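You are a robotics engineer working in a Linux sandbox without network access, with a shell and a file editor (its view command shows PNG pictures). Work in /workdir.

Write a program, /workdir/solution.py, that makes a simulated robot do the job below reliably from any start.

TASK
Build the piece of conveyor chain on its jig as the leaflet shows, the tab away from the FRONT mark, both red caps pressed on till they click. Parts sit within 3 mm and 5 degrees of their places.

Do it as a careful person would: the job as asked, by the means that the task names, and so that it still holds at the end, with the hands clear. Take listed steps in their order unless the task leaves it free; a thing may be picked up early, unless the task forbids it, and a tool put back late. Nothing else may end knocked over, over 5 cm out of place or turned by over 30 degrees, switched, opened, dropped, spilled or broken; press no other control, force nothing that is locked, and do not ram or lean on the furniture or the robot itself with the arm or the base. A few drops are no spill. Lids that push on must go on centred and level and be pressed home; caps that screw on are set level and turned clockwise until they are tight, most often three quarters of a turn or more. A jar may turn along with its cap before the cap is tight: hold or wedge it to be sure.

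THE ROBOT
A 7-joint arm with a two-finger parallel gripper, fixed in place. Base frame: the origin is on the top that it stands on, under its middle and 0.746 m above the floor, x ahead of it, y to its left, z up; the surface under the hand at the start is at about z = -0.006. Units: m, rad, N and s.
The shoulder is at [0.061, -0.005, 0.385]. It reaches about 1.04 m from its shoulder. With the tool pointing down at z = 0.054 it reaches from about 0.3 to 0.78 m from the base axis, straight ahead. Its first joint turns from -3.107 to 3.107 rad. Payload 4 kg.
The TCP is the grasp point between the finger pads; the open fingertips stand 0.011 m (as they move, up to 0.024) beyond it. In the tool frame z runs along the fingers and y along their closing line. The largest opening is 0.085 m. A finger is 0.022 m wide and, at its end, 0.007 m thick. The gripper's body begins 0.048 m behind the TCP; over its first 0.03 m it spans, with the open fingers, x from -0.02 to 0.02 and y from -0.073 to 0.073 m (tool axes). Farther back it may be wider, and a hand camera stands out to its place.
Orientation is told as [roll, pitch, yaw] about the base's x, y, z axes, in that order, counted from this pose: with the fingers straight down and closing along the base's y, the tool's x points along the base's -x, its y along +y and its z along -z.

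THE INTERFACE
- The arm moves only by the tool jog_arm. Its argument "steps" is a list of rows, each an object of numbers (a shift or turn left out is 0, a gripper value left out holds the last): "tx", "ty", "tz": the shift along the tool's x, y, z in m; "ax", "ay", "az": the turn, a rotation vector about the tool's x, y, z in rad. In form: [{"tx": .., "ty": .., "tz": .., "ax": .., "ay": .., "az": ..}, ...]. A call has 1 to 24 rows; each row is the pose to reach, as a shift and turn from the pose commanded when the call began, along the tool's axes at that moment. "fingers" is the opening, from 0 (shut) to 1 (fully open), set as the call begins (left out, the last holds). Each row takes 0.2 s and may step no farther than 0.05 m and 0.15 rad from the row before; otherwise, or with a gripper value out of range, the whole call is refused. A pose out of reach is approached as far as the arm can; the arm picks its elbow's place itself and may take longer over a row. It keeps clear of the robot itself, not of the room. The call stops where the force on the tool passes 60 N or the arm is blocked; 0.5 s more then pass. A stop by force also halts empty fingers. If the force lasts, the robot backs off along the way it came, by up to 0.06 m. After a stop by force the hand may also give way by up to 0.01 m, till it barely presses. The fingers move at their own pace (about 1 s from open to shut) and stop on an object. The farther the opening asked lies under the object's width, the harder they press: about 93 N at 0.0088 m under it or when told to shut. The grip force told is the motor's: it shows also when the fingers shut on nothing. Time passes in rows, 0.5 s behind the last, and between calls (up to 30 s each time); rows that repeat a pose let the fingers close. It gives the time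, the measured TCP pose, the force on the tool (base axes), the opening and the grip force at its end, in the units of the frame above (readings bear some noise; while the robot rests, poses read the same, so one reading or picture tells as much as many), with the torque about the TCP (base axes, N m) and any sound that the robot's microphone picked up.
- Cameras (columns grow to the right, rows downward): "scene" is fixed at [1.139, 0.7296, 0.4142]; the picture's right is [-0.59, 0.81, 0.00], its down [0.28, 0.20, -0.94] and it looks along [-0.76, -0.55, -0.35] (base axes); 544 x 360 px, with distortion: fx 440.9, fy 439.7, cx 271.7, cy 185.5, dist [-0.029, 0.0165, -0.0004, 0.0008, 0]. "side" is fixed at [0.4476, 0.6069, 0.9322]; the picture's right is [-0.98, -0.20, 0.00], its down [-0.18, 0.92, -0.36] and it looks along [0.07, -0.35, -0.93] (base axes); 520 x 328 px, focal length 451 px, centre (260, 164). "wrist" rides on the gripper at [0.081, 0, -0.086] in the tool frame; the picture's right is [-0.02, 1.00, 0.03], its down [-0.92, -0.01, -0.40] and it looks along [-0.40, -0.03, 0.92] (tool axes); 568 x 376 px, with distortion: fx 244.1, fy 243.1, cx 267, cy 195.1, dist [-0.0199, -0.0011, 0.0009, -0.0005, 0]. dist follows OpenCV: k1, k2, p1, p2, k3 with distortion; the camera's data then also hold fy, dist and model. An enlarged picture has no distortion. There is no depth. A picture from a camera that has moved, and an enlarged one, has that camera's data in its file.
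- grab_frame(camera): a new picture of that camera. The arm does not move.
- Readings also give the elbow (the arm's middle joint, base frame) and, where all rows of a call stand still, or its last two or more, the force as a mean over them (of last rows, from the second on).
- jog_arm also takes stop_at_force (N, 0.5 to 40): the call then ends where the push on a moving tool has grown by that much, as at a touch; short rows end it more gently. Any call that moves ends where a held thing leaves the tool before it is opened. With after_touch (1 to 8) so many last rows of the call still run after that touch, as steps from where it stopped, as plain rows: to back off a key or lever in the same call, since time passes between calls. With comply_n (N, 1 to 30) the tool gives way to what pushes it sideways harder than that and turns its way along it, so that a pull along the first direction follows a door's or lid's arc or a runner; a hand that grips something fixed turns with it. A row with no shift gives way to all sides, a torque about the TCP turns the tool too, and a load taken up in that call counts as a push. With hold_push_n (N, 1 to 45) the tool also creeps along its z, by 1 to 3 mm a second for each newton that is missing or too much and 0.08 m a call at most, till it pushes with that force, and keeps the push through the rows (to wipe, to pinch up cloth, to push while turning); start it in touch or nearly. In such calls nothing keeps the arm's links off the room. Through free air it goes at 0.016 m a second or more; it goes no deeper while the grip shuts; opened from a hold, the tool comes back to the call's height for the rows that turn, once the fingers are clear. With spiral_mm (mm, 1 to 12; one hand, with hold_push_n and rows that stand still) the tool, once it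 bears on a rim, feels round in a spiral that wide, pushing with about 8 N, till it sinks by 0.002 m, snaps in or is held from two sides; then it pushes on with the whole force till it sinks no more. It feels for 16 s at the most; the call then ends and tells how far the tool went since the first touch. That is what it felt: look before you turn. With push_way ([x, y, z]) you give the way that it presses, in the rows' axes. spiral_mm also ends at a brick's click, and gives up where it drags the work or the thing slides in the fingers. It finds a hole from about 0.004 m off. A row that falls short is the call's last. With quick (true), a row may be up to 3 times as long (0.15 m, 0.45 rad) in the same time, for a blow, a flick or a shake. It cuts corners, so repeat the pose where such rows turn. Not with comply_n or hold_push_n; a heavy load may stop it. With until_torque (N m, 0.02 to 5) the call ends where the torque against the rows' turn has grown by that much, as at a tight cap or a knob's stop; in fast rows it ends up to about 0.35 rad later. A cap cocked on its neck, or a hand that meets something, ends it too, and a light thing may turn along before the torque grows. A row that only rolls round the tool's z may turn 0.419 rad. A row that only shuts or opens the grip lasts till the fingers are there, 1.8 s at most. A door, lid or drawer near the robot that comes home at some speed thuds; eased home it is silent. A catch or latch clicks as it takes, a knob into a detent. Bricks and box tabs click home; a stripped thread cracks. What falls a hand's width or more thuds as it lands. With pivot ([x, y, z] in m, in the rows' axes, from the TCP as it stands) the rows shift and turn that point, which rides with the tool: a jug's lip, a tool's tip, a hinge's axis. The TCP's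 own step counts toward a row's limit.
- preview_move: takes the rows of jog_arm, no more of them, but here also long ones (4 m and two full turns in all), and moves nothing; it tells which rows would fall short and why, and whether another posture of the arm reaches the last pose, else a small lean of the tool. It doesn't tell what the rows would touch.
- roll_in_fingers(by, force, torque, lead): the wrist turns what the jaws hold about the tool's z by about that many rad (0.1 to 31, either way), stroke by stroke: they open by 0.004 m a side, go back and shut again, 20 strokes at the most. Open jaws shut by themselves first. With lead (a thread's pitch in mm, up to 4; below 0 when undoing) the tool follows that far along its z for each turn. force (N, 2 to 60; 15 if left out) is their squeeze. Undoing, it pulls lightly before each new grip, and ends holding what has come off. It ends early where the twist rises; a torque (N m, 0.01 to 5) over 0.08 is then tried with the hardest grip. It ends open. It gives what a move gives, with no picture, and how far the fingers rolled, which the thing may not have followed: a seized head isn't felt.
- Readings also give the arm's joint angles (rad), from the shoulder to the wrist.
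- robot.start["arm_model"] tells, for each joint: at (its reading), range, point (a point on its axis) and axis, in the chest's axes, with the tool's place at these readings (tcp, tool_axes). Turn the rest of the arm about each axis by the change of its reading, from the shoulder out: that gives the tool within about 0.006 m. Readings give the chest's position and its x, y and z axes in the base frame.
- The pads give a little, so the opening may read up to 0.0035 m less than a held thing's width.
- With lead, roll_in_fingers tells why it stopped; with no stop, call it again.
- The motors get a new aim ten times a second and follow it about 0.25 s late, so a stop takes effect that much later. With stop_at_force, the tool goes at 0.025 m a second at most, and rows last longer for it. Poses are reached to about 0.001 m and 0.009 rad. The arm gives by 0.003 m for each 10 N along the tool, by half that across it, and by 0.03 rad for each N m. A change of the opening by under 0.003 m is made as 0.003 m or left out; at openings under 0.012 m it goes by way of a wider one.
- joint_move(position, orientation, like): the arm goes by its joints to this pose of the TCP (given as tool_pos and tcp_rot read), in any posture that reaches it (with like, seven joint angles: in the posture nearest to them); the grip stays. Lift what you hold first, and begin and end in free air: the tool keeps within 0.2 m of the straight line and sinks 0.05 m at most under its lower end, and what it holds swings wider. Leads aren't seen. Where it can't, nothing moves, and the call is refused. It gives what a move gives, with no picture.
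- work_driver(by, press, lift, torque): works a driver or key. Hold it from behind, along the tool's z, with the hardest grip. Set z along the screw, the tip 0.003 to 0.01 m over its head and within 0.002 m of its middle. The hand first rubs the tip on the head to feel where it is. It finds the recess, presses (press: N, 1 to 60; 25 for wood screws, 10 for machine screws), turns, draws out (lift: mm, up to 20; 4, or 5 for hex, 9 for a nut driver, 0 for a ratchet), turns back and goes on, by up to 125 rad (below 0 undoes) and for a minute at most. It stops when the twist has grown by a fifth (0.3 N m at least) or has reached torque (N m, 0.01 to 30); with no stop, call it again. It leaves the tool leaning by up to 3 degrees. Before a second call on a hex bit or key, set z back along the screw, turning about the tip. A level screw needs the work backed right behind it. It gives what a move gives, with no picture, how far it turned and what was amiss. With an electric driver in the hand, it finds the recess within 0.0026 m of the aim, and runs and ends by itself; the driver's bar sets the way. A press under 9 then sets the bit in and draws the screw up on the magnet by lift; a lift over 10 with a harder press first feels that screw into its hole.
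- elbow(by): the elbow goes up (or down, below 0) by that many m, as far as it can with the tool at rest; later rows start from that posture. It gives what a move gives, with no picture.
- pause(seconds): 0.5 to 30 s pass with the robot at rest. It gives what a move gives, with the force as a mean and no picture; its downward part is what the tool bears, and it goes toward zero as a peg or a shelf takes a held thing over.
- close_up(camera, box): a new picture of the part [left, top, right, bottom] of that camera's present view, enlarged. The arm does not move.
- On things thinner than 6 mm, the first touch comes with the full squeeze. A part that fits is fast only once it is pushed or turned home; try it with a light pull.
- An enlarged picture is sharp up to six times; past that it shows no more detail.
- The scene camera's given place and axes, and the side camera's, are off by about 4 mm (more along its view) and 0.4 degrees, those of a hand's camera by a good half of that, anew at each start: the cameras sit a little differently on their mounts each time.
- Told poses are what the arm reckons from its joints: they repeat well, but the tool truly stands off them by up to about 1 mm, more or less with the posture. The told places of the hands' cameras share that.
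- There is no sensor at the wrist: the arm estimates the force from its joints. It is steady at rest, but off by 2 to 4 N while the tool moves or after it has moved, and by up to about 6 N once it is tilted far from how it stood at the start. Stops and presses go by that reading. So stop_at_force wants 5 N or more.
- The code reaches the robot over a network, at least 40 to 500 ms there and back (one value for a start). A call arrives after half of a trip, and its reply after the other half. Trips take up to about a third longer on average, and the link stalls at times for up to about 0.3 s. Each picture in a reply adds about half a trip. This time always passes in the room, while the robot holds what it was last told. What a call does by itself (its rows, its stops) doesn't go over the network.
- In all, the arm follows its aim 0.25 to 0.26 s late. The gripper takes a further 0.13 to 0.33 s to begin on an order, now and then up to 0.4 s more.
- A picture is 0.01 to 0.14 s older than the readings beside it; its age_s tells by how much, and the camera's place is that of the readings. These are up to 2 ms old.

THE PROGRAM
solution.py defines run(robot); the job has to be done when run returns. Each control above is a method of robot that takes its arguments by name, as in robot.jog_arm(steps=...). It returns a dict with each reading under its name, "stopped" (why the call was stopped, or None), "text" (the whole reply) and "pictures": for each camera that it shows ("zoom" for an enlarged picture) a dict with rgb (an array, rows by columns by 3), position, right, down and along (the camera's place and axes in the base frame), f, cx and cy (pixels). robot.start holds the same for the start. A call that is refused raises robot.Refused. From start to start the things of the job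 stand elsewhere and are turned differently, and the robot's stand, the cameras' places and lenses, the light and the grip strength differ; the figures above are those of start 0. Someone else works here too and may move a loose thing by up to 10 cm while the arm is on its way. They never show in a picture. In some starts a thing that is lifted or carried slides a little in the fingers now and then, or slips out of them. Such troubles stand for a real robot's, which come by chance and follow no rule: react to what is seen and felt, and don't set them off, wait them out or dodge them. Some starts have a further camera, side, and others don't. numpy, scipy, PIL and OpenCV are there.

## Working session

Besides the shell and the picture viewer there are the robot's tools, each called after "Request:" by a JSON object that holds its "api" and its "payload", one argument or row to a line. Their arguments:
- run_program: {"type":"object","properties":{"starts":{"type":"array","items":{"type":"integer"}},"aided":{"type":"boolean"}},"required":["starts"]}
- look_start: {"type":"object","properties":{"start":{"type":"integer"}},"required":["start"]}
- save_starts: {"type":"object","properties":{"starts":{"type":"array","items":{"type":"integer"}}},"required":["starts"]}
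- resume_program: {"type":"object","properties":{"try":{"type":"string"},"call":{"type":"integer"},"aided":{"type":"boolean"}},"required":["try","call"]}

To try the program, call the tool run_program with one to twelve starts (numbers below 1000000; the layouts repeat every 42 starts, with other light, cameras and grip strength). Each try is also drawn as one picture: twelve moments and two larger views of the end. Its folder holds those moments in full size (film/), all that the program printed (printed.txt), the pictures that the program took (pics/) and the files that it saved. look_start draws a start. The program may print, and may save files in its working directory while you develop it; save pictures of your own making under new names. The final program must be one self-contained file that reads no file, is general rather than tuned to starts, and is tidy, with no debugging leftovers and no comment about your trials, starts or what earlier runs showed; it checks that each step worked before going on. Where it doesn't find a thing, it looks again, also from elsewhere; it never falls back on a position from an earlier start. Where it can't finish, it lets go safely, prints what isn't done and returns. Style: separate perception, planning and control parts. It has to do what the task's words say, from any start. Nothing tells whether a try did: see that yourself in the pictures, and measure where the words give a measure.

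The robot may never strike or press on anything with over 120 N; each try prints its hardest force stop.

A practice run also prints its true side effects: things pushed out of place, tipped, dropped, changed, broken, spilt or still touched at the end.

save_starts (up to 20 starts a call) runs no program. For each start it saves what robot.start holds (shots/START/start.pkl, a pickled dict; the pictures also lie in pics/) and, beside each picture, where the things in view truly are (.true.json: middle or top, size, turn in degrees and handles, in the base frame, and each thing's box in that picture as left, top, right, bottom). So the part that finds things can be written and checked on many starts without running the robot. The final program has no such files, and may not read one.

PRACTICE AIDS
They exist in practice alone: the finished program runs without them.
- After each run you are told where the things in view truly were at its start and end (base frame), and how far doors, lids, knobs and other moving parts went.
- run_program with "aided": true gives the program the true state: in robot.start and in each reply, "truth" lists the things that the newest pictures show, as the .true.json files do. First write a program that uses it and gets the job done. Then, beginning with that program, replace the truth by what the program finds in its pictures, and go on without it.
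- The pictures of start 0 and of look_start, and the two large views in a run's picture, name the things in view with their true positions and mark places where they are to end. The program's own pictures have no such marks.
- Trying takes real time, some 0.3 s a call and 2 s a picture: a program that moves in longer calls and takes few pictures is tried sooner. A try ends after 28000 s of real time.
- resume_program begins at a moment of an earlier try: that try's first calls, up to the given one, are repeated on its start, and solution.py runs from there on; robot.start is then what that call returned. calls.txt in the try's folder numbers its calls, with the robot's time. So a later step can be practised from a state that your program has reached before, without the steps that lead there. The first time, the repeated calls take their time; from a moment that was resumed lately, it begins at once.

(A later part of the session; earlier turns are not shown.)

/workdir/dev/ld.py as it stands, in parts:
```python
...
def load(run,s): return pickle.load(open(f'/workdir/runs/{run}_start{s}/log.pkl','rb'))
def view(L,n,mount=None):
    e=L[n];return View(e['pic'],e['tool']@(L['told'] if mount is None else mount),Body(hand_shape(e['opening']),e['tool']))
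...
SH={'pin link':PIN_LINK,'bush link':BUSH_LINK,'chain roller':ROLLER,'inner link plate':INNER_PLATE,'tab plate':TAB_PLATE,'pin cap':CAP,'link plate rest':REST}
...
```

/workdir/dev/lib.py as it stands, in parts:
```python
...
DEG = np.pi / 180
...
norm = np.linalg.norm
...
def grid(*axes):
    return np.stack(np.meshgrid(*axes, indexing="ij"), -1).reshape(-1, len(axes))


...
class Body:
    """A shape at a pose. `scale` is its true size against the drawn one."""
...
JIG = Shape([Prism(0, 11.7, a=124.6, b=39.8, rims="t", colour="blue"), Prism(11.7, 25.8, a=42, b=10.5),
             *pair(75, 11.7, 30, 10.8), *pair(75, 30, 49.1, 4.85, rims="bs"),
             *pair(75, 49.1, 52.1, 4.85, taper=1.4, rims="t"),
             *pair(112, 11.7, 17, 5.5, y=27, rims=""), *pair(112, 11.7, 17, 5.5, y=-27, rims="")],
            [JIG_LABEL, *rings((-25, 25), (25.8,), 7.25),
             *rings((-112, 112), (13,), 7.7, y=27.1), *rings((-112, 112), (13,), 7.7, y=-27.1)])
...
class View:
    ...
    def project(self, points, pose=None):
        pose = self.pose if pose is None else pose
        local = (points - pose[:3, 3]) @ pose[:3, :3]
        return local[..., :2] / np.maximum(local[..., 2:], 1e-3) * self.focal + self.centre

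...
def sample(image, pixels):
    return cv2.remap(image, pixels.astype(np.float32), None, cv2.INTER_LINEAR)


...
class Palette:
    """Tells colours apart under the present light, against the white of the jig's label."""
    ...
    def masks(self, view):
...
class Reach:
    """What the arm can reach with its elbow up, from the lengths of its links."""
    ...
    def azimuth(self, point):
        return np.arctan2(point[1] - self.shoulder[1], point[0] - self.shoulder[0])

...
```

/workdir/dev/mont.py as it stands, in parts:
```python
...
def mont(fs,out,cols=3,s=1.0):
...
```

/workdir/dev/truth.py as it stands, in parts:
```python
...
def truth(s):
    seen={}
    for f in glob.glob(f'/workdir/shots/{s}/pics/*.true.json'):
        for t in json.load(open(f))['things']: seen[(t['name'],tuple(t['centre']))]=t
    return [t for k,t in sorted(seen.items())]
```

```bash
cd /workdir && cat src/40_parts.py src/50_reach.py src/70_arm.py
```

```text
# =============================================================================
# Perception: finding things
# =============================================================================


class Palette:
    """Tells colours apart under the present light, against the white of the jig's label."""

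    def __init__(self, views, jig):
        label = jig.to_world(grid(np.linspace(-24, 24, 30), np.linspace(-6, 6, 8) + JIG_LABEL.y, [JIG_LABEL.z1]))
        around = jig.to_world(grid(np.linspace(-150, 150, 30), (-110, -90, -70, 70, 90, 110), [0]))
        self.white = np.percentile(self._tones(views, label), 75, axis=0)
        bench = np.median(self._tones(views, around), axis=0) - self.white
        self.bench_warmth = min(bench[0] - bench[1], -0.1)

    @staticmethod
    def _tones(views, points):
        return np.vstack([sample(view.tones, view.project(points)[None])[0][view.sees(points)] for view in views])

    def masks(self, view):
        tones = view.tones - self.white.astype(np.float32)
        warmth, blueness, light = tones[..., 0] - tones[..., 1], tones[..., 2] - tones[..., 1], tones.mean(2)
        not_green = warmth > self.bench_warmth * 0.45
        grey = not_green & (warmth < 0.12) & (blueness > -0.1)
        return {"red": warmth > 0.33,
                "yellow": not_green & (warmth < 0.33) & (warmth - blueness > 0.2),
                "wood": (warmth > 0.06) & (warmth < 0.5) & (warmth - blueness > 0.15),
                "black": grey & (light < -0.4),
                "steel": grey & (light > -1.0),
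                "paper": grey & (light > -0.4)}


@dataclass(eq=False)
class Part:
    """A loose part as it was last seen, and how well the picture bore it out."""
    kind: Kind
    body: Body
    merit: float


def colour_agreement(view, masks, body, covers=()):
    """The share of the body's visible faces that have their colour, in the worst of its colours."""
    points, colours = body.shape.skin
    world = body.to_world(points)
    seen = ~body.shape.hides(points, body.to_drawing(view.eye)) & view.sees(world, covers)
    columns, rows = np.round(view.project(world)).astype(int).T
    shares = [masks[colour][rows[which], columns[which]].mean()
              for colour in set(colours) if (which := seen & (colours == colour)).sum() > 3]
    return min(shares, default=0.5)


def resting(shape, scale, roll, height):
    """The shape lying with that roll on a level top, its middle over the origin."""
    body = Body(shape, make_pose(axes=turn(x=roll * DEG)), scale)
    low, high = body.corners.min(0), body.corners.max(0)
    return body.at(shifted(body.pose, *-(low + high)[:2] / 2, height - low[2]))


def middle_of(body):
    return body.to_world((body.shape.corners.min(0) + body.shape.corners.max(0)) / 2)


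def rough_poses(view, masks, kind, model, spots, step, yaws, covers):
    """Tries the model at all spots and yaws. Gives the best try in each patch, best first."""
    coarse = view.reduced(step / view.pixel_size(spots.mean(0)) / 1.5)
    fitting = np.any([masks[colour] for colour in set(kind.shape.skin[1])], axis=0).astype(np.float32)
    patches = np.unique(np.floor(spots / 0.036), axis=0, return_inverse=True)[1].ravel()
    tries = []
    for patch in range(patches.max() + 1):
        here = spots[patches == patch]
        middle, best = here.mean(0), (0.0, None)
        for yaw in yaws:
            body = model.at(level_pose(middle, yaw) @ model.pose)
            skin = body.to_world(kind.shape.skin[0][::3])
            colour = sample(fitting, view.project(skin[:, None] + here - middle)).mean(0)
            likely = colour > 0.45
            if not likely.any():
                continue
            points, tangents = body.shape.visible_edges(body.to_drawing(view.eye))
            thin = slice(None, None, 1 + len(points) // 120)
            world, tangents = body.to_world(points[thin]), tangents[thin] @ body.pose[:3, :3].T
            seen = view.sees(world, covers)
            if seen.mean() < 0.4:
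                continue
            shifts = here[likely] - middle
            contrast = coarse.contrast(coarse.project(world[seen, None] + shifts),
                                       view.edge_normals(world[seen], tangents[seen])[1])
            scores = np.sqrt(np.minimum(norm(contrast, axis=2) / EDGE_STRONG, 1)).mean(0) * (1 + colour[likely]) / 2
            if scores.max() > best[0]:
                best = scores.max(), body.at(shifted(body.pose, *shifts[scores.argmax()]))
        if best[0] > 0.42:
            tries.append(best)
    return [body for _, body in sorted(tries, key=lambda entry: -entry[0])]


def merit_of(view, masks, body, covers=()):
    """How well the picture bears the body out, from 0 to 1."""
    return edge_support(view, body, covers) * min(1.0, 0.3 + colour_agreement(view, masks, body, covers) * 1.2)


GOOD_MERIT = 0.6


def find_parts(view, masks, kind, scale, spots, height, covers=(), toppled=False):
    """The parts of one kind that lie over the spots, at about the height of a level top."""
    step = 0.003
    reach = max(3, int(0.048 / view.pixel_size(spots.mean(0) + (0, 0, height))))
    mask = masks[kind.colour].astype(np.uint8)
    if kind.colour in ("black", "steel"):
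        mask -= cv2.morphologyEx(mask, cv2.MORPH_OPEN, np.ones((reach, reach), np.uint8))
    density = cv2.blur(mask.astype(np.float32), (reach // 2, reach // 2))
    spots = spots[sample(density, view.project(spots + (0, 0, height + 0.008))[:, None])[:, 0] > 0.12]
    found = []
    for roll in (kind.lies if toppled else kind.lies[:1]) if len(spots) else ():
        period = kind.period if roll % 180 == 0 else 2 * np.pi
        yaws = np.arange(0, max(period, 0.01), 7.5 * DEG if kind.period else 15 * DEG)
        model = resting(kind.shape, scale, roll, height)
        for guess in rough_poses(view, masks, kind, model, spots, step, yaws, covers)[:12]:
            yaw = 8 if period else 0
            flat = fit_edges([view], guess, freedom(4, 4, yaw=yaw), (3, 2, 1, 0.6), covers)
            part = Part(kind, flat, merit_of(view, masks, flat, covers))
            if part.merit < 0.8:
                askew = fit_edges([view], flat, freedom(6, 6, 10, 12, 12, yaw), (3, 2.5, 2, 1.5, 1, 0.6), covers)
                merit = merit_of(view, masks, askew, covers) - 0.08
                if merit > part.merit:
                    part = Part(kind, askew, merit)
            if part.merit > GOOD_MERIT:
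                found.append(part)
    return found


def distinct(parts):
    """Of the finds that claim the same room, only the best."""
    kept = []
    for part in sorted(parts, key=lambda part: -part.merit):
        if all(np.mean(other.body.distance(part.body.corners) < 0.003) < 0.2
               and norm((middle_of(other.body) - middle_of(part.body))[:2]) > 0.014 for other in kept):
            kept.append(part)
    return kept


def largest_blob(mask, closing):
    mask = cv2.morphologyEx(mask.astype(np.uint8), cv2.MORPH_OPEN, np.ones((3, 3), np.uint8))
    mask = cv2.morphologyEx(mask, cv2.MORPH_CLOSE, np.ones((closing, closing), np.uint8))
    labels, _ = ndimage.label(mask)
    sizes = np.bincount(labels.ravel(), minlength=2)[1:]
    return np.argwhere(labels == sizes.argmax() + 1)[:, ::-1].astype(float)


def find_rest(view, masks, height, covers=()):
    """The wooden rest of the inner plates and its edge support, or (None, 0)."""
    pixels = largest_blob(masks["wood"], 1)
    if len(pixels) < 200:
        return None, 0.0
    wood = masks["wood"].astype(np.float32)
    steps = np.arange(-0.09, 0.09, 0.006)
    spots = grid(steps, steps, [0.0]) + view.on_plane(pixels, height + REST_BOARD * MM).mean(0)
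    board = grid(np.linspace(-47, 47, 9), np.linspace(-90, 90, 17), [0.0]) * MM
    yaws = np.arange(0, np.pi, 5 * DEG)
    shares = np.array([sample(wood, view.project((board @ turn(z=yaw).T)[:, None] + spots)).mean(0) for yaw in yaws])
    yaw, spot = np.unravel_index(shares.argmax(), shares.shape)
    if shares.max() < 0.5:
        return None, 0.0
    rest = Body(REST, level_pose(spots[spot] - (0, 0, REST_BOARD * MM), yaws[yaw]))
    rest = fit_edges([view], rest, freedom(10, 10, yaw=8), (8, 6, 4, 3, 2), covers)
    return rest, shares.max() * view.sees(rest.corners).mean()


LEAFLET_SLANT = 60 * DEG


def find_leaflet(views, palette, jig):
    """The leaflet as a board that leans away from the jig, from its lower edge. Or None."""
    sheets = []
    for view in views:
        pixels = largest_blob(palette.masks(view)["paper"], 5)
        if len(pixels) * view.pixel_size(jig.position) ** 2 > 0.003:
            sheets.append(view.on_plane(pixels[::3], jig.position[2]) - jig.position)
    if not sheets:
        return None
    paper = np.vstack(sheets)
    yaws = np.arange(0, 2 * np.pi, DEG)
    gaps = [np.percentile(paper @ turn(z=yaw)[:, 1], 0.5) for yaw in yaws]
    axes, gap = turn(z=yaws[np.argmax(gaps)]), max(gaps)
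    foot = paper[paper @ axes[:, 1] < gap + 0.025] @ axes[:, 0]
    if gap < 0.08 or np.ptp(foot) > 0.8:
        return None
    half = np.ptp(foot) / 2 / MM + 5
    origin = jig.position + axes @ ((foot.min() + foot.max()) / 2, gap, 0)
    board = Shape([Prism(-170, 3, a=half, b=175, y=175)])
    return Body(board, make_pose(origin, axes @ turn(x=LEAFLET_SLANT)))


# =============================================================================
# Planning
# =============================================================================


def tool_axes(yaw, lean=(0.0, 0.0)):
    """Fingers down, turned by the yaw, then leaned by a level rotation vector."""
    return turn(*lean) @ turn(z=yaw) @ TOOL_DOWN


def yaw_and_lean(tool):
    axis = np.cross((0, 0, -1), tool[:3, 2])
    lean = unit(axis) * np.arctan2(norm(axis), -tool[2, 2])
    return yaw_of(turn(*-lean) @ tool[:3, :3] @ TOOL_DOWN), lean[:2]


class Reach:
    """What the arm can reach with its elbow up, from the lengths of its links."""

    def __init__(self, start):
        model = start["arm_model"]
        joints = np.array(model["point"])
        self.shoulder = joints[1] + start["chest position"]
        self.upper_arm, self.forearm = norm(joints[3] - joints[1]), norm(joints[5] - joints[3])
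        self.hand = norm(model["tcp"] - joints[5])

    def wrist(self, tool):
        return tool[:3, 3] - self.hand * tool[:3, 2]

    def azimuth(self, point):
        return np.arctan2(point[1] - self.shoulder[1], point[0] - self.shoulder[0])

    def twist(self, tool):
        """About the last joint's angle: 0 with the camera on the side away from the robot."""
        return wrap(np.pi + yaw_and_lean(tool)[0] - self.azimuth(self.wrist(tool)))

    def strain(self, tool):
        """0 for an easy pose, 1 at the edge of what the arm can do, infinite beyond."""
        span = self.wrist(tool) - self.shoulder
        length, longest = norm(span), self.upper_arm + self.forearm
        if not 0.26 < length < longest - 0.007:
            return np.inf
        way = span / length
        up = unit(np.array([0, 0, 1]) - way[2] * way)
        cosine = (length ** 2 + self.forearm ** 2 - self.upper_arm ** 2) / (2 * length * self.forearm)
        bend = np.arccos(np.clip((cosine * way - np.sqrt(1 - cosine ** 2) * up) @ tool[:3, 2], -1, 1))
        if bend > 1.9:
            return np.inf
        return max(0.0, (length - longest + 0.032) / 0.025, (0.30 - length) / 0.04, abs(self.twist(tool)) - 2.3)


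def viewpoints(reach, mount, target, distance, yaws, slant=12 * DEG):
    """Reachable tool poses that aim the hand camera at the target, the easiest first.

    The line of sight is slanted that far from the tool's z, toward the fingers.
    """
    in_tool = mount[:3, 3] + distance * np.array([-np.sin(slant), 0, np.cos(slant)])
    outward = turn(z=reach.azimuth(target))[:2, :2] @ (0, -1)
    ranked = []
    for order, yaw in enumerate(yaws):
        for lean in np.arange(-40, 61, 5) * DEG:
            axes = tool_axes(yaw, lean * outward)
            tool = make_pose(target - axes @ in_tool, axes)
            ranked.append((abs(lean) + 0.2 * reach.strain(tool) + 0.03 * order, tool))
    return [tool for cost, tool in sorted(ranked, key=lambda entry: entry[0]) if np.isfinite(cost)]


# =============================================================================
# Control: the arm
# =============================================================================


class Trouble(Exception):
    """A step did not work out."""


class Arm:
    """Moves, grips and takes pictures, all in base-frame poses.

    Rows count from the commanded pose, which the robot doesn't tell. `aim` follows it by
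    dead reckoning, and is drawn toward the measured pose after each move through free air.
    """

    ROW_KEYS = ("tx", "ty", "tz", "ax", "ay", "az")
    MAX_ROWS = 24

    def __init__(self, robot):
        self.robot = robot
        self.reading = robot.start
        self.reach = Reach(robot.start)
        self.lens = robot.start["pictures"]["wrist"]
        self.told_mount = inv(self.pose) @ camera_pose(self.lens)
        self.mount = self.told_mount
        self.aim = self.pose
        self.aim_weight = 3

    @property
    def pose(self):
        axes = Rotation.from_euler("xyz", self.reading["tcp_rot"]).as_matrix()
        return make_pose(self.reading["tool_pos"], axes @ TOOL_DOWN)

    @property
    def opening(self):
        return self.reading["opening"]

    @property
    def force(self):
        return np.array(self.reading["contact_force"])

    def jog(self, poses, **options):
        """One call through the poses. Tells whether it ran to its end."""
        steps = [inv(self.aim) @ pose for pose in poses]
        rows = [dict(zip(self.ROW_KEYS, np.r_[s[:3, 3], turn_vector(s[:3, :3])].tolist())) for s in steps]
        self.reading = self.robot.jog_arm(steps=rows, **options)
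        way, lag = unit(poses[-1][:3, 3] - self.aim[:3, 3]), self.pose[:3, 3] - poses[-1][:3, 3]
        stop = self.reading["stopped"] or ""
        if "on the row's line" in self.reading["text"] and norm(np.cross(lag, way)) < 0.003:
            self.aim = shifted(poses[-1], *way * (lag @ way))
        elif stop or "short" in self.reading["text"] or "hold_push_n" in options or norm(lag) > 0.02:
            self.aim, self.aim_weight = self.pose, 0
        else:
            self.aim = poses[-1]
            return True
        return False

    def path(self, start, goal, stride=0.04):
        """Poses along the straight line, eased at both ends, turning the way that the wrist allows."""
        (yaw0, lean0), (yaw1, lean1) = yaw_and_lean(start), yaw_and_lean(goal)
        joints = self.reading["joint angles"]
        wound = joints[6] + joints[4] * np.cos(joints[5])
        twist = wound + wrap(self.reach.twist(start) - wound)
        sweep = wrap(self.reach.azimuth(self.reach.wrist(goal)) - self.reach.azimuth(self.reach.wrist(start)))
        spin = wrap(yaw1 - yaw0)
        overwound = twist + spin - sweep
        if abs(overwound) > np.pi + 0.1 and abs(spin) + abs(sweep) > 0.3:
            spin -= 2 * np.pi * np.sign(overwound)
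        shift = goal[:3, 3] - start[:3, 3]
        count = max(1, int(np.ceil(max(norm(shift) / stride, (abs(spin) + norm(lean1 - lean0)) / 0.14))))
        paces = np.ones(count) if count < 2 else np.r_[0.3, 0.7, np.ones(count - 2), 0.7, 0.3]
        return [make_pose(start[:3, 3] + s * shift, tool_axes(yaw0 + s * spin, lean0 + s * (lean1 - lean0)))
                for s in np.cumsum(paces) / paces.sum()]

    def move(self, goal, stride=0.04, **options):
        """Goes straight to the goal. Tells whether it got there unhindered."""
        far = norm(goal[:3, 3] - self.aim[:3, 3]) > 0.02
        poses = self.path(self.aim, goal, stride) + [goal] * 2
        for first in range(0, len(poses), self.MAX_ROWS):
            if not self.jog(poses[first:first + self.MAX_ROWS], **options):
                return False
        if far and not options:
            self.aim_weight = min(self.aim_weight + 1, 10)
            error = inv(self.aim) @ self.pose
            self.aim = self.aim @ make_pose(error[:3, 3] / self.aim_weight,
                                            turn(*turn_vector(error[:3, :3]) / self.aim_weight))
        return True

    def set_opening(self, opening):
        self.jog([self.aim] * 3, fingers=float(np.clip(opening / FULL_OPENING, 0, 1)))

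    def look(self, points=None, margin=0.0):
        """A picture from the hand camera, enlarged to the points and a margin round them."""
        frame = View(self.lens, self.pose @ self.mount)
        low, high = np.zeros(2), frame.size
        if points is not None:
            flat = np.clip((frame.project(points) - frame.centre) / frame.focal, -1.6, 1.6)
            squared = (flat ** 2).sum(1, keepdims=True)
            pixels = flat * (1 + self.lens.get("dist", [0])[0] * squared) * frame.focal + frame.centre
            extent = np.ptp(pixels, axis=0) + 2 * margin / frame.pixel_size(points.mean(0))
            extent = frame.size * np.clip((extent / frame.size).max(), 1 / 6, 1)
            low = np.clip((pixels.min(0) + pixels.max(0) - extent) / 2, 0, frame.size - extent)
            high = low + extent
        picture = self.robot.close_up(camera="wrist", box=[int(v) for v in (*low, *high)])["pictures"]["zoom"]
        tool = camera_pose(picture) @ inv(self.told_mount)
        return View(picture, tool @ self.mount, Body(hand_shape(self.opening), tool))
```

```bash
cd /workdir && cat dev/ld.py dev/collect.py dev/t5.py dev/t3.py dev/truth.py dev/mont.py
```

```text
from lib import *
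import pickle,glob,time
from mont import mont
from truth import truth
def load(run,s): return pickle.load(open(f'/workdir/runs/{run}_start{s}/log.pkl','rb'))
def view(L,n,mount=None):
    e=L[n];return View(e['pic'],e['tool']@(L['told'] if mount is None else mount),Body(hand_shape(e['opening']),e['tool']))
def draw(v,bodies,covers=(),im=None,col=(255,255,0)):
    im=v.rgb[:,:,::-1].copy() if im is None else im
    for b in bodies:
        for u in v.project(b.to_world(expected_edges(v,b,covers)[0])): cv2.circle(im,tuple(int(a) for a in np.round(u*8)),6,col,-1,cv2.LINE_AA,3)
    return im
SH={'pin link':PIN_LINK,'bush link':BUSH_LINK,'chain roller':ROLLER,'inner link plate':INNER_PLATE,'tab plate':TAB_PLATE,'pin cap':CAP,'link plate rest':REST}
def true_body(t,scale):
    sh=SH[t['name']];scale=1 if sh is REST else scale;c=(sh.corners.min(0)+sh.corners.max(0))/2
    return Body(sh,level_pose(t['centre'],t['yaw']*DEG)@make_pose(-c*scale*MM),scale)
def run(robot):
    import pickle
    arm=Arm(robot);L=dict(told=arm.told_mount)
    def keep(n,v): L[n]=dict(pic=dict(rgb=v.rgb,f=v.focal[0],cx=v.centre[0]+.5,cy=v.centre[1]+.5),tool=v.hand.pose,opening=arm.opening);return v
    def go(T,**k):
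        ok=arm.move(T,**k)
        if not ok: print('SHORT',arm.reading['text'])
    try:
        c=guess_work_centre(View(robot.start['pictures']['scene']))
        c=unit(c)*0.55
        go(shifted(arm.pose,z=0.42-arm.pose[2,3]))
        go(viewpoints(arm.reach,arm.mount,c,0.62,[arm.reach.azimuth(c)+np.pi+np.sign(arm.reading['joint angles'][6])*np.pi/2],9*DEG)[0])
        v=keep('over',arm.look());jig=find_jig(v,c);L['jig']=(jig.pose,jig.scale)
        y0=yaw_of(jig.pose)
        for i,x in enumerate((-.33,-.11,.11,.33)):
            P=transform(jig.pose,(x,0,0))
            ys=sorted([y0,y0+np.pi],key=lambda y:abs(arm.reach.twist(make_pose(jig.position,tool_axes(y)))))
            go(viewpoints(arm.reach,arm.mount,P,0.44,ys[:1])[0])
            keep('s%d'%i,arm.look(transform(jig.pose,grid((x-.15,x+.15),(-.25,.25),[0]))))
        ys=sorted([y0+k*np.pi/2 for k in range(4)],key=lambda y:arm.reach.twist(make_pose(jig.position,tool_axes(y))))
        for i,y in enumerate(ys):
            along=abs(np.cos(y-y0))>.7
            go(viewpoints(arm.reach,arm.mount,jig.position,0.27 if along else 0.19,[y],15*DEG if along else 22*DEG)[0])
            keep('j%d'%i,arm.look(jig.corners,0.012))
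        y=min(ys,key=lambda y:abs(arm.reach.twist(make_pose(jig.position,tool_axes(y))))+9*(abs(np.cos(y-y0))<.7))
        T=make_pose(jig.to_world((0,0,110)),tool_axes(y));go(T)
        for i,o in enumerate((0.085,0.04)):
            arm.set_opening(o)
            keep('f%d'%i,arm.look(transform(arm.pose,grid((-.011,.011),(-o/2-.008,o/2+.008),(fingertip_depth(o),fingertip_depth(o)-.038))),.004))
        arm.set_opening(0.0)
        T=make_pose(jig.to_world((0,0,26))+(0,0,.045),tool_axes(y));go(T)
        arm.move(shifted(T,z=-.04),stride=0.002,stop_at_force=6);print(arm.reading['stopped'][:20])
        arm.jog([arm.aim]*3);print(arm.reading['tool_pos'],arm.force)
        L['touch']=arm.pose
        go(shifted(T,z=.03))
    finally: pickle.dump(L,open('log.pkl','wb'))
from ld import *
import lib,sys
lib.GOOD_MERIT=.45
C=pickle.load(open('/tmp/cal.pkl','rb'))
for s,(run,m,jp,sc) in C.items():
    L=load(run,s);jig=Body(JIG,jp,sc);V=[view(L,'s%d'%i,m) for i in range(4)];t0=time.time()
    pal=Palette([view(L,'j%d'%i,m) for i in range(4)],jig);h=jp[2,3]
    leaf=find_leaflet(V+[view(L,'over',m)],pal,jig)
    rest=max((find_rest(v,pal.masks(v),h) for v in V),key=lambda r:r[1])
    T=[(t['name'],true_body(t,sc)) for t in truth(s) if t['name'] in SH];F=[]
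    for v in V:
        M=pal.masks(v);sp=transform(jp,grid(np.arange(-.5,.5,.003),np.arange(-.3,.3,.003),[0]));sp=sp[v.sees(sp,[leaf])]*(1,1,0)
        for k in KINDS:
            for i in range(0,len(sp),30000): F+=find_parts(v,M,k,sc,sp[i:i+30000],h+.016*(k is INNER_PLATES),[jig])
    F=distinct(F);out=[];used=set()
    for n,b in T:
        if b.shape is REST: continue
        c=[(norm(middle_of(f.body)-middle_of(b)),f) for f in F if f.body.shape is b.shape]
        e,f=min(c,key=lambda x:x[0],default=(9,None))
        if e<.01: used.add(f);out.append('%s %.1f/%.2f'%(n[:5],e/MM,f.merit)+('t%d'%(tilt_of(f.body.pose)/DEG) if tilt_of(f.body.pose)>.01 else ''))
        else: out.append('MISS '+n)
    print(s,'%.0fs'%(time.time()-t0),*out,'| FALSE',[(f.kind.name,round(float(f.merit),2),jig.to_drawing(f.body.position).round().tolist()) for f in F if f not in used])
    print('     leaf',jig.to_drawing(leaf.position).round(),round(leaf.shape.solids[0].a*2),round(yaw_of(leaf.pose)/DEG),'rest',rest[0].position.round(3),round(yaw_of(rest[0].pose)/DEG),round(rest[1],2))
v=view(load('008',5),'s0',C[5][1]);print(v.on_plane(np.array([[111,908-792],[129,1050-792],[2,910-792]])/.7,.1))
v=view(load('006',0),'s3',C[0][1]);print(v.on_plane(np.array([[1441-1194,455-264],[1590-1194,450-264]])/.7,.1))
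from ld import *
ims=[];C={}
for run,s in [('006',0)]+[('008',s) for s in(1,2,4,5,6,7,14,15)]:
    L=load(run,s);V=[view(L,'j%d'%i) for i in range(4)];t=time.time()
    m,j,sup=calibrate(V,L['told'],Body(JIG,*L['jig']))
    dz=L['touch'][2,3]-fingertip_depth(0)-j.to_world((0,0,25.8))[2]
    print(s,'%.1fs'%(time.time()-t),((m-L['told'])[:3,3]/MM).round(2),(turn_vector((inv(L['told'])@m)[:3,:3])/DEG).round(2),'s %.4f L %.4f sup %.2f'%(j.scale,j.scale*.08,sup),(j.position/MM).round(1),'dz %.2f'%(dz/MM),[t['size'] for t in truth(s)][0])
    if s in(1,7): ims+=[draw(v,[j]) for v in V[:2]]
    C[s]=(run,shifted(m,z=-dz),shifted(j.pose,z=dz),j.scale)
pickle.dump(C,open('/tmp/cal.pkl','wb'))
for s in (0,4,5,14,15): ims+=[view(load(C[s][0],s),'s%d'%i).rgb[:,:,::-1] for i in range(4)]
mont(ims,'/workdir/pics/a.png',4,.7)
import json,glob,numpy as np
def truth(s):
    seen={}
    for f in glob.glob(f'/workdir/shots/{s}/pics/*.true.json'):
        for t in json.load(open(f))['things']: seen[(t['name'],tuple(t['centre']))]=t
    return [t for k,t in sorted(seen.items())]
import sys,cv2,numpy as np
def mont(fs,out,cols=3,s=1.0):
    ims=[cv2.imread(f) if isinstance(f,str) else f for f in fs]
    ims=[cv2.resize(i,None,fx=s,fy=s,interpolation=cv2.INTER_CUBIC if s>1 else cv2.INTER_AREA) for i in ims]
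    h=max(i.shape[0] for i in ims);w=max(i.shape[1] for i in ims)
    rows=(len(ims)+cols-1)//cols
    M=np.zeros((rows*h,cols*w,3),np.uint8)
    for k,i in enumerate(ims):
        M[k//cols*h:k//cols*h+i.shape[0],k%cols*w:k%cols*w+i.shape[1]]=i
    cv2.imwrite(out,M)
if __name__=='__main__':
    mont(sys.argv[4:],sys.argv[1],int(sys.argv[2]),float(sys.argv[3]))
```

View /workdir/start0/pics/000_side.png

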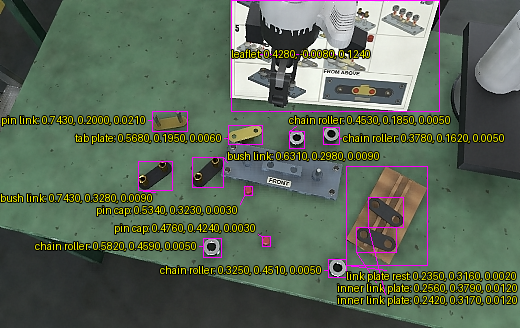

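```bash
cd /workdir/dev && ls /tmp/cal.pkl; python3 t3.py; ls ../runs ../shots
```

```text
/tmp/cal.pkl
0 0.4s [0.1  0.98 0.  ] [ 0.08 -0.23 -0.13] s 1.0292 L 0.0823 sup 0.77 [472.  264.1  -5.1] dz -1.37 [0.082, 0.031, 0.03]
1 0.5s [-0.44  3.8   0.  ] [0.04 0.3  0.1 ] s 1.0248 L 0.0820 sup 0.81 [541.9 -48.9   1.5] dz -1.91 [0.082, 0.031, 0.03]
2 0.4s [ 0.29 -1.53  0.  ] [ 0.08 -0.2  -0.07] s 0.9917 L 0.0793 sup 0.77 [475.7 211.   -2.7] dz 0.43 [0.079, 0.03, 0.029]
4 0.5s [-0.97  1.68  0.  ] [ 0.13 -0.03 -0.01] s 0.9756 L 0.0780 sup 0.69 [500.3 170.5   3. ] dz -4.85 [0.078, 0.029, 0.028]
5 0.4s [ 1.04 -0.65  0.  ] [ 0.01 -0.17 -0.1 ] s 0.9671 L 0.0774 sup 0.83 [250.5 518.7  -5.6] dz 2.39 [0.077, 0.029, 0.028]
6 0.4s [-1.18 -2.52  0.  ] [ 0.13 -0.05 -0.01] s 1.0416 L 0.0833 sup 0.77 [530.9 101.   -3.5] dz -0.35 [0.083, 0.031, 0.03]
7 0.4s [0.72 1.23 0.  ] [ 0.11 -0.   -0.01] s 1.0780 L 0.0862 sup 0.80 [308.6 508.3  -5. ] dz -3.32 [0.086, 0.032, 0.031]
14 0.4s [ 0.34 -0.85  0.  ] [ 0.22 -0.15 -0.06] s 0.9940 L 0.0795 sup 0.75 [576.5 172.1  -8.1] dz 2.75 [0.079, 0.03, 0.029]
15 0.4s [2.27 0.31 0.  ] [ 0.26 -0.13 -0.06] s 1.0069 L 0.0806 sup 0.78 [356.9 433.6  -0.9] dz 0.20 [0.08, 0.03, 0.029]
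../runs:
002_start0
004_start0
005_start0
005_start1
005_start10
005_start14
005_start15
005_start2
005_start4
005_start5
005_start6
005_start7
006_start0
007_start0
008_start1
008_start14
008_start15
008_start2
008_start4
008_start5
008_start6
008_start7

../shots:
0
1
10
11
12
13
14
15
16
17
18
19
2
3
4
42
43
44
45
46
47
48
49
5
50
51
52
53
54
55
56
57
58
59
6
60
61
7
8
9
```

```bash
cd /workdir/dev && cat > d3.py <<'E'
from ld import *
import sys
C=pickle.load(open('/tmp/cal.pkl','rb'));ims=[]
for s in map(int,sys.argv[1:]):
    run,m,jp,sc=C[s]
    L=load(run,s);jig=Body(JIG,jp,sc);V=[view(L,'s%d'%i,m) for i in range(4)]+[view(L,'over',m)]
    pal=Palette([view(L,'j%d'%i,m) for i in range(4)],jig)
    for v in V:
        im=v.rgb[:,:,::-1].copy();M=pal.masks(v)['paper'];im[M]=(im[M]*.6+np.array([100,0,100])).astype(np.uint8);ims.append(im)
    ims.append(ims[-1]*0)
mont(ims,'/workdir/pics/a.png',3,.85)
E
python3 d3.py 2 5
```

```text
(no output)
```

View /workdir/pics/a.png

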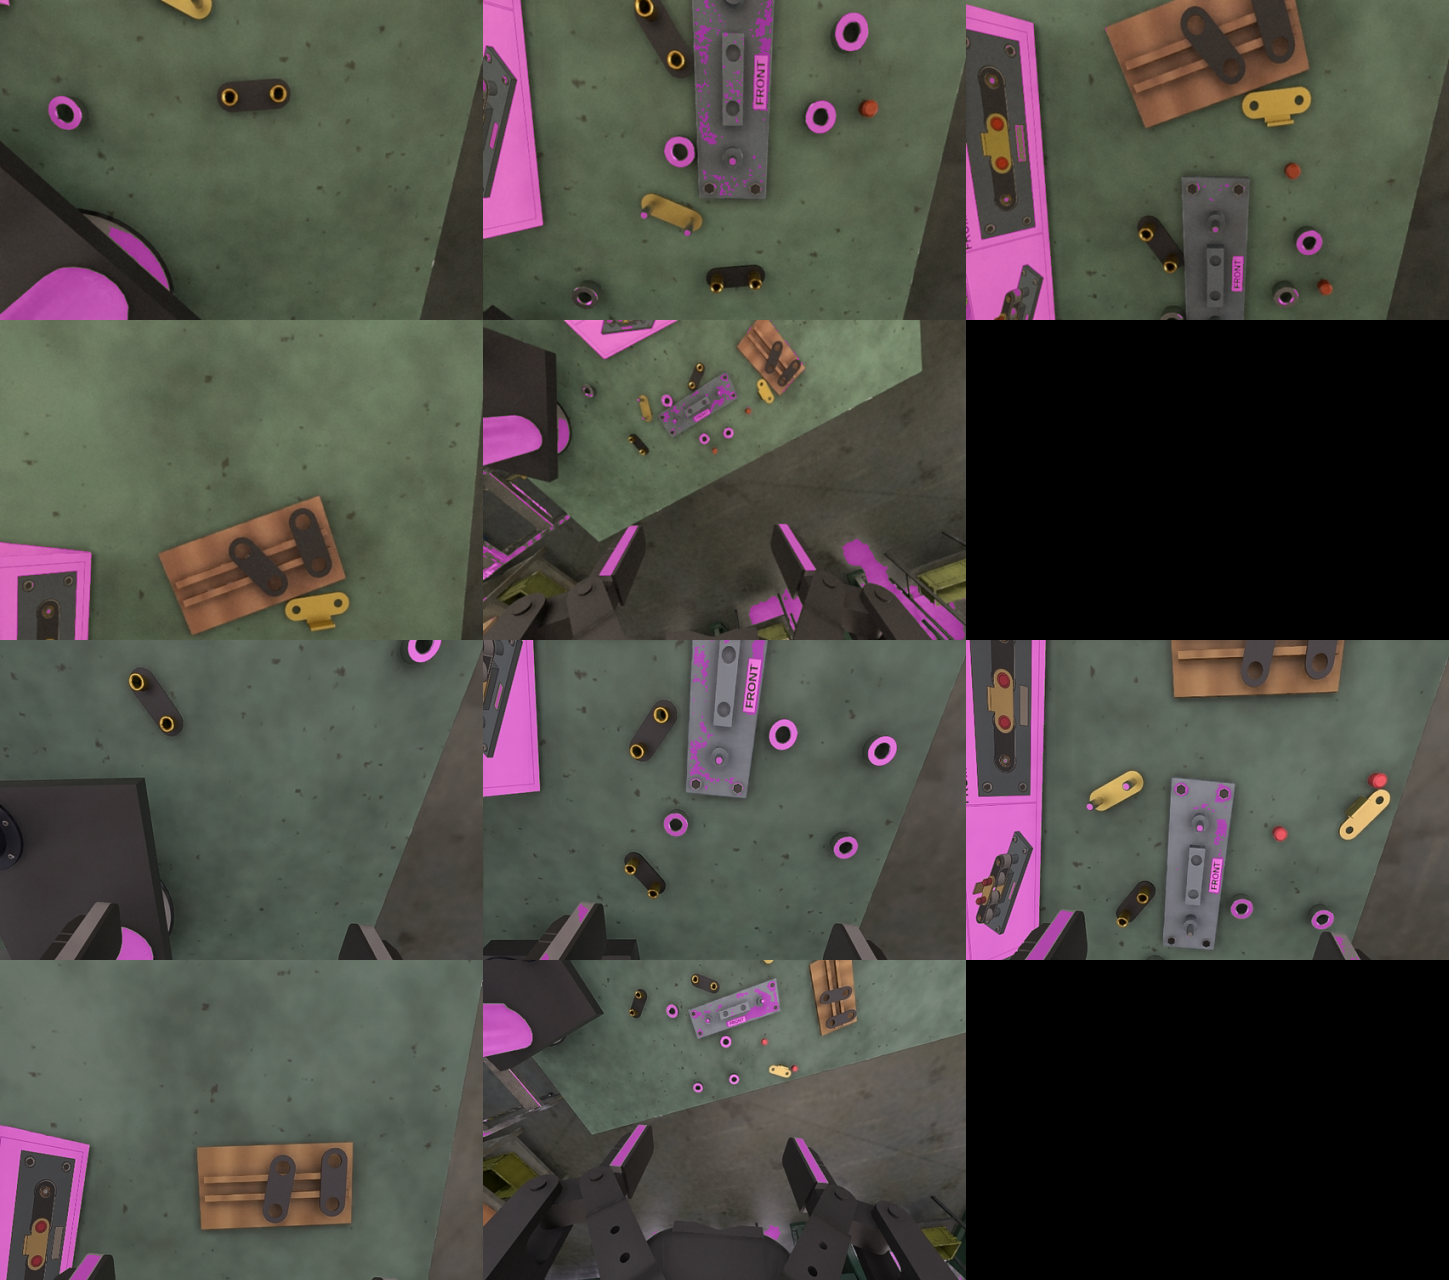

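```bash
cd /workdir/dev && cat > d4.py <<'E'
from ld import *
import sys
C=pickle.load(open('/tmp/cal.pkl','rb'));ims=[]
for s,n in [(2,'s0'),(2,'over'),(5,'s0'),(5,'over'),(0,'s3'),(0,'over'),(1,'over'),(6,'over'),(7,'over'),(4,'over'),(14,'over'),(15,'over')]:
    run,m,jp,sc=C[s]
    L=load(run,s);v=view(L,n,m)
    xs=np.arange(.3,-.2,-.002);ys=np.arange(.35,-.35,-.002)
    P=grid(xs,ys,[.1]);im=sample(v.rgb,v.project(P).reshape(len(xs),len(ys),2))[:,:,::-1].copy()
    im=np.clip(im*1.8,0,255).astype(np.uint8)
    for x in (0,.1,.2): cv2.line(im,(0,int((.3-x)/.002)),(1000,int((.3-x)/.002)),(0,255,255),1)
    for y in (-.2,-.1,0,.1,.2): cv2.line(im,(int((.35-y)/.002),0),(int((.35-y)/.002),1000),(0,255,255),1)
    ims.append(im)
mont(ims,'/workdir/pics/a.png',4,1)
for s in range(0,20,3):
    st=pickle.load(open(f'/workdir/shots/{s}/start.pkl','rb'));print(np.round(np.array(st['arm_model']['point'][:2])+st['chest position'],3).tolist(),st['chest position'])
E
python3 d4.py
```

```text
[[0.06, -0.0, 0.257], [0.061, -0.005, 0.385]] [-0.0, -0.0001, 0.3849]
[[0.06, 0.0, 0.256], [0.065, -0.002, 0.385]] [-0.0001, 0.0, 0.3848]
[[0.06, 0.0, 0.256], [0.06, -0.005, 0.385]] [-0.0001, -0.0, 0.3848]
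[[0.06, 0.0, 0.257], [0.064, -0.003, 0.385]] [-0.0001, 0.0, 0.3849]
[[0.06, -0.0, 0.256], [0.06, -0.006, 0.385]] [-0.0001, -0.0001, 0.3848]
[[0.06, 0.0, 0.256], [0.064, -0.004, 0.385]] [-0.0, -0.0, 0.3848]
[[0.06, 0.0, 0.256], [0.057, -0.004, 0.385]] [0.0002, 0.0, 0.3848]
```

View /workdir/pics/a.png

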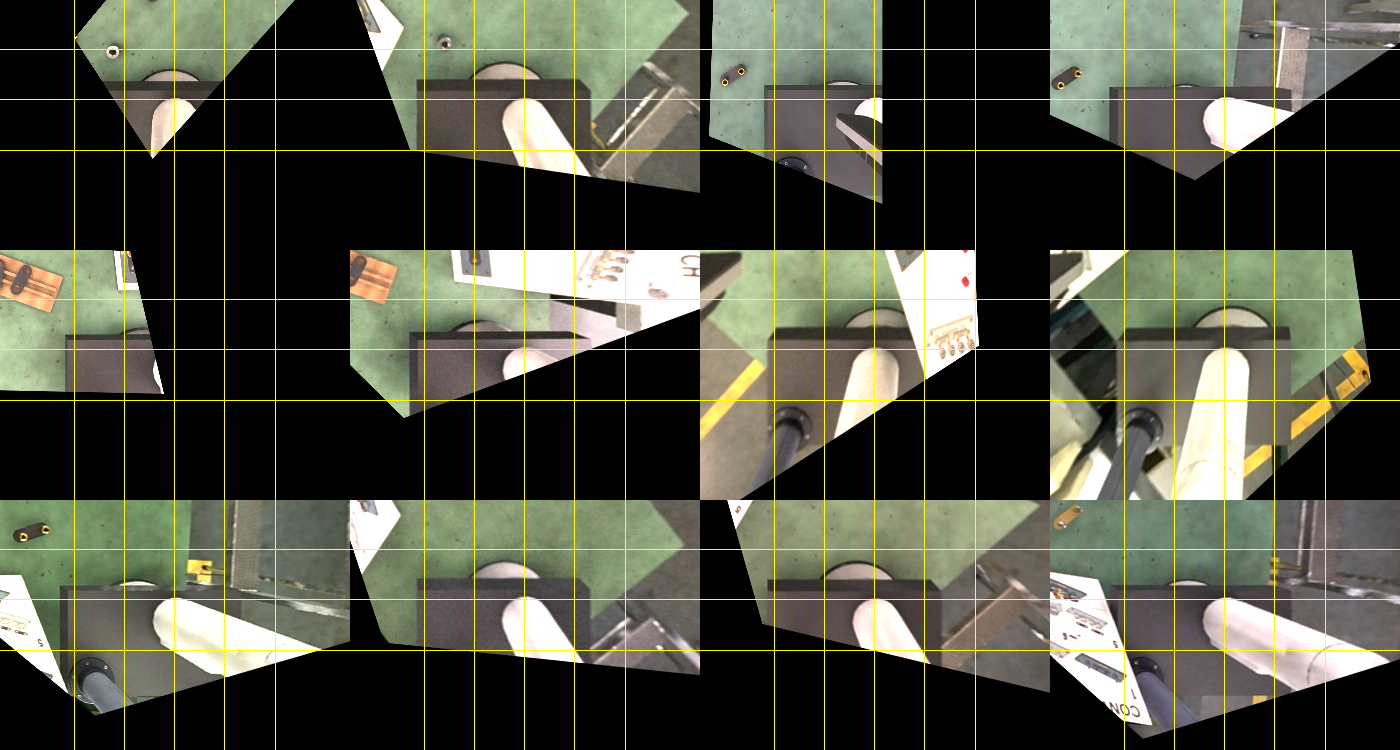

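View /workdir/start0/pics/000_scene.png

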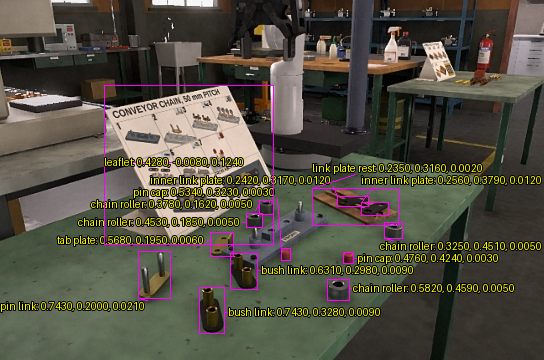

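```bash
cd /workdir/dev && cat > d5.py <<'E'
from ld import *
st=pickle.load(open(f'/workdir/shots/0/start.pkl','rb'));R=Reach(st);print(R.upper_arm,R.forearm,R.hand)
for s in range(20):
    o=[]
    for t in truth(s):
        if t['name'] not in SH: continue
        c=np.array(t['centre']);d=norm(c[:2]-(.06,0))
        if d>.70 or d<.27: o.append('%s %.2f rel%d'%(t['name'],d,(t['yaw']-R.azimuth(c)/DEG+90)%180-90))
    print(s,len([t for t in truth(s) if t['name'] in SH]),' | '.join(o))
print(truth(4))
E
python3 d5.py
```

```text
0.42086086774609965 0.31449376782378374 0.3095004684972221
0 13 bush link 0.76 rel24 | pin link 0.71 rel4
1 12 chain roller 0.76 rel34 | pin cap 0.72 rel43 | pin link 0.72 rel88
2 12 bush link 0.27 rel-44 | chain roller 0.18 rel-80 | inner link plate 0.71 rel57 | inner link plate 0.75 rel38
3 13 chain roller 0.72 rel-76
4 12 tab plate 0.74 rel-19
5 12 inner link plate 0.81 rel7 | inner link plate 0.84 rel20 | pin cap 0.76 rel-36 | tab plate 0.72 rel-5
6 12 bush link 0.22 rel63
7 12 chain roller 0.81 rel48 | inner link plate 0.79 rel34 | inner link plate 0.81 rel10
8 13 bush link 0.20 rel-11 | tab plate 0.76 rel22
9 13 bush link 0.70 rel-11 | pin link 0.72 rel-12
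10 13 bush link 0.80 rel81 | chain roller 0.70 rel75 | inner link plate 0.22 rel-6 | inner link plate 0.22 rel10 | link plate rest 0.23 rel24
11 13 bush link 0.76 rel3 | chain roller 0.23 rel-60 | inner link plate 0.25 rel70 | link plate rest 0.24 rel78
12 13 bush link 0.81 rel-24
13 12 bush link 0.71 rel23 | pin link 0.76 rel-77
14 12 chain roller 0.74 rel-49 | chain roller 0.89 rel45 | inner link plate 0.77 rel34 | inner link plate 0.80 rel10 | tab plate 0.71 rel13
15 13 inner link plate 0.75 rel49 | inner link plate 0.78 rel52 | link plate rest 0.74 rel38
16 12 chain roller 0.71 rel20 | inner link plate 0.77 rel50 | inner link plate 0.81 rel62
17 13 bush link 0.76 rel31 | inner link plate 0.24 rel-10 | link plate rest 0.24 rel-21
18 12 bush link 0.73 rel-4 | chain roller 0.78 rel-47 | pin link 0.83 rel75
19 12 tab plate 0.72 rel5
[{'name': 'bush link', 'centre': [0.394, -0.03, 0.013], 'size': [0.078, 0.029, 0.028], 'yaw': 132.0, 'tilt': 0, 'foot_top_z': [-0.001, 0.027], 'box': [219, 175, 250, 193]}, {'name': 'bush link', 'centre': [0.51, 0.018, 0.013], 'size': [0.078, 0.029, 0.028], 'yaw': 170.0, 'tilt': 0, 'foot_top_z': [-0.001, 0.027], 'box': [219, 197, 244, 224]}, {'name': 'chain roller', 'centre': [0.443, 0.24, 0.009], 'size': [0.032, 0.032, 0.02], 'yaw': -136.0, 'tilt': 0, 'foot_top_z': [-0.001, 0.019], 'box': [329, 206, 344, 221]}, {'name': 'chain roller', 'centre': [0.486, 0.336, 0.009], 'size': [0.032, 0.032, 0.02], 'yaw': -49.0, 'tilt': 0, 'foot_top_z': [-0.001, 0.019], 'box': [369, 224, 385, 240]}, {'name': 'chain roller', 'centre': [0.63, 0.147, 0.009], 'size': [0.032, 0.032, 0.02], 'yaw': -6.0, 'tilt': 0, 'foot_top_z': [-0.001, 0.019], 'box': [258, 245, 275, 263]}, {'name': 'chain roller', 'centre': [0.706, 0.07, 0.009], 'size': [0.032, 0.032, 0.02], 'yaw':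 -41.0, 'tilt': 0, 'foot_top_z': [-0.001, 0.019], 'box': [204, 258, 222, 277]}, {'name': 'inner link plate', 'centre': [0.683, 0.283, 0.016], 'size': [0.078, 0.029, 0.004], 'yaw': 31.0, 'tilt': 0, 'foot_top_z': [0.014, 0.018], 'box': [316, 268, 341, 298]}, {'name': 'inner link plate', 'centre': [0.716, 0.225, 0.016], 'size': [0.078, 0.029, 0.004], 'yaw': 23.0, 'tilt': 0, 'foot_top_z': [0.014, 0.018], 'box': [281, 271, 301, 303]}, {'name': 'leaflet', 'centre': [0.359, 0.45, 0.136], 'size': [0.433, 0.199, 0.274], 'yaw': 32.0, 'tilt': 0, 'foot_top_z': [-0.001, 0.272], 'box': [360, 68, 554, 283]}, {'name': 'pin cap', 'centre': [0.416, 0.022, 0.007], 'size': [0.017, 0.017, 0.017], 'yaw': 58.0, 'tilt': 0, 'foot_top_z': [-0.001, 0.015], 'box': [246, 189, 254, 197]}, {'name': 'pin cap', 'centre': [0.565, 0.139, 0.007], 'size': [0.017, 0.017, 0.017], 'yaw': 73.0, 'tilt': 0, 'foot_top_z': [-0.001, 0.015], 'box': [270, 230, 278, 241]}, {'name': 'pin link', 'centre': [0.345, 0.162, 0.024], 'size': [0.074, 0.025, 0.051], 'yaw': 6.0, 'tilt': 0, 'foot_top_z': [-0.001, 0.049], 'box': [307, 168, 321, 197]}, {'name': 'tab plate', 'centre': [0.708, 0.359, 0.016], 'size': [0.074, 0.034, 0.023], 'yaw': 10.0, 'tilt': 9, 'foot_top_z': [-0.003, 0.034], 'box': [356, 287, 380, 324]}]
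```

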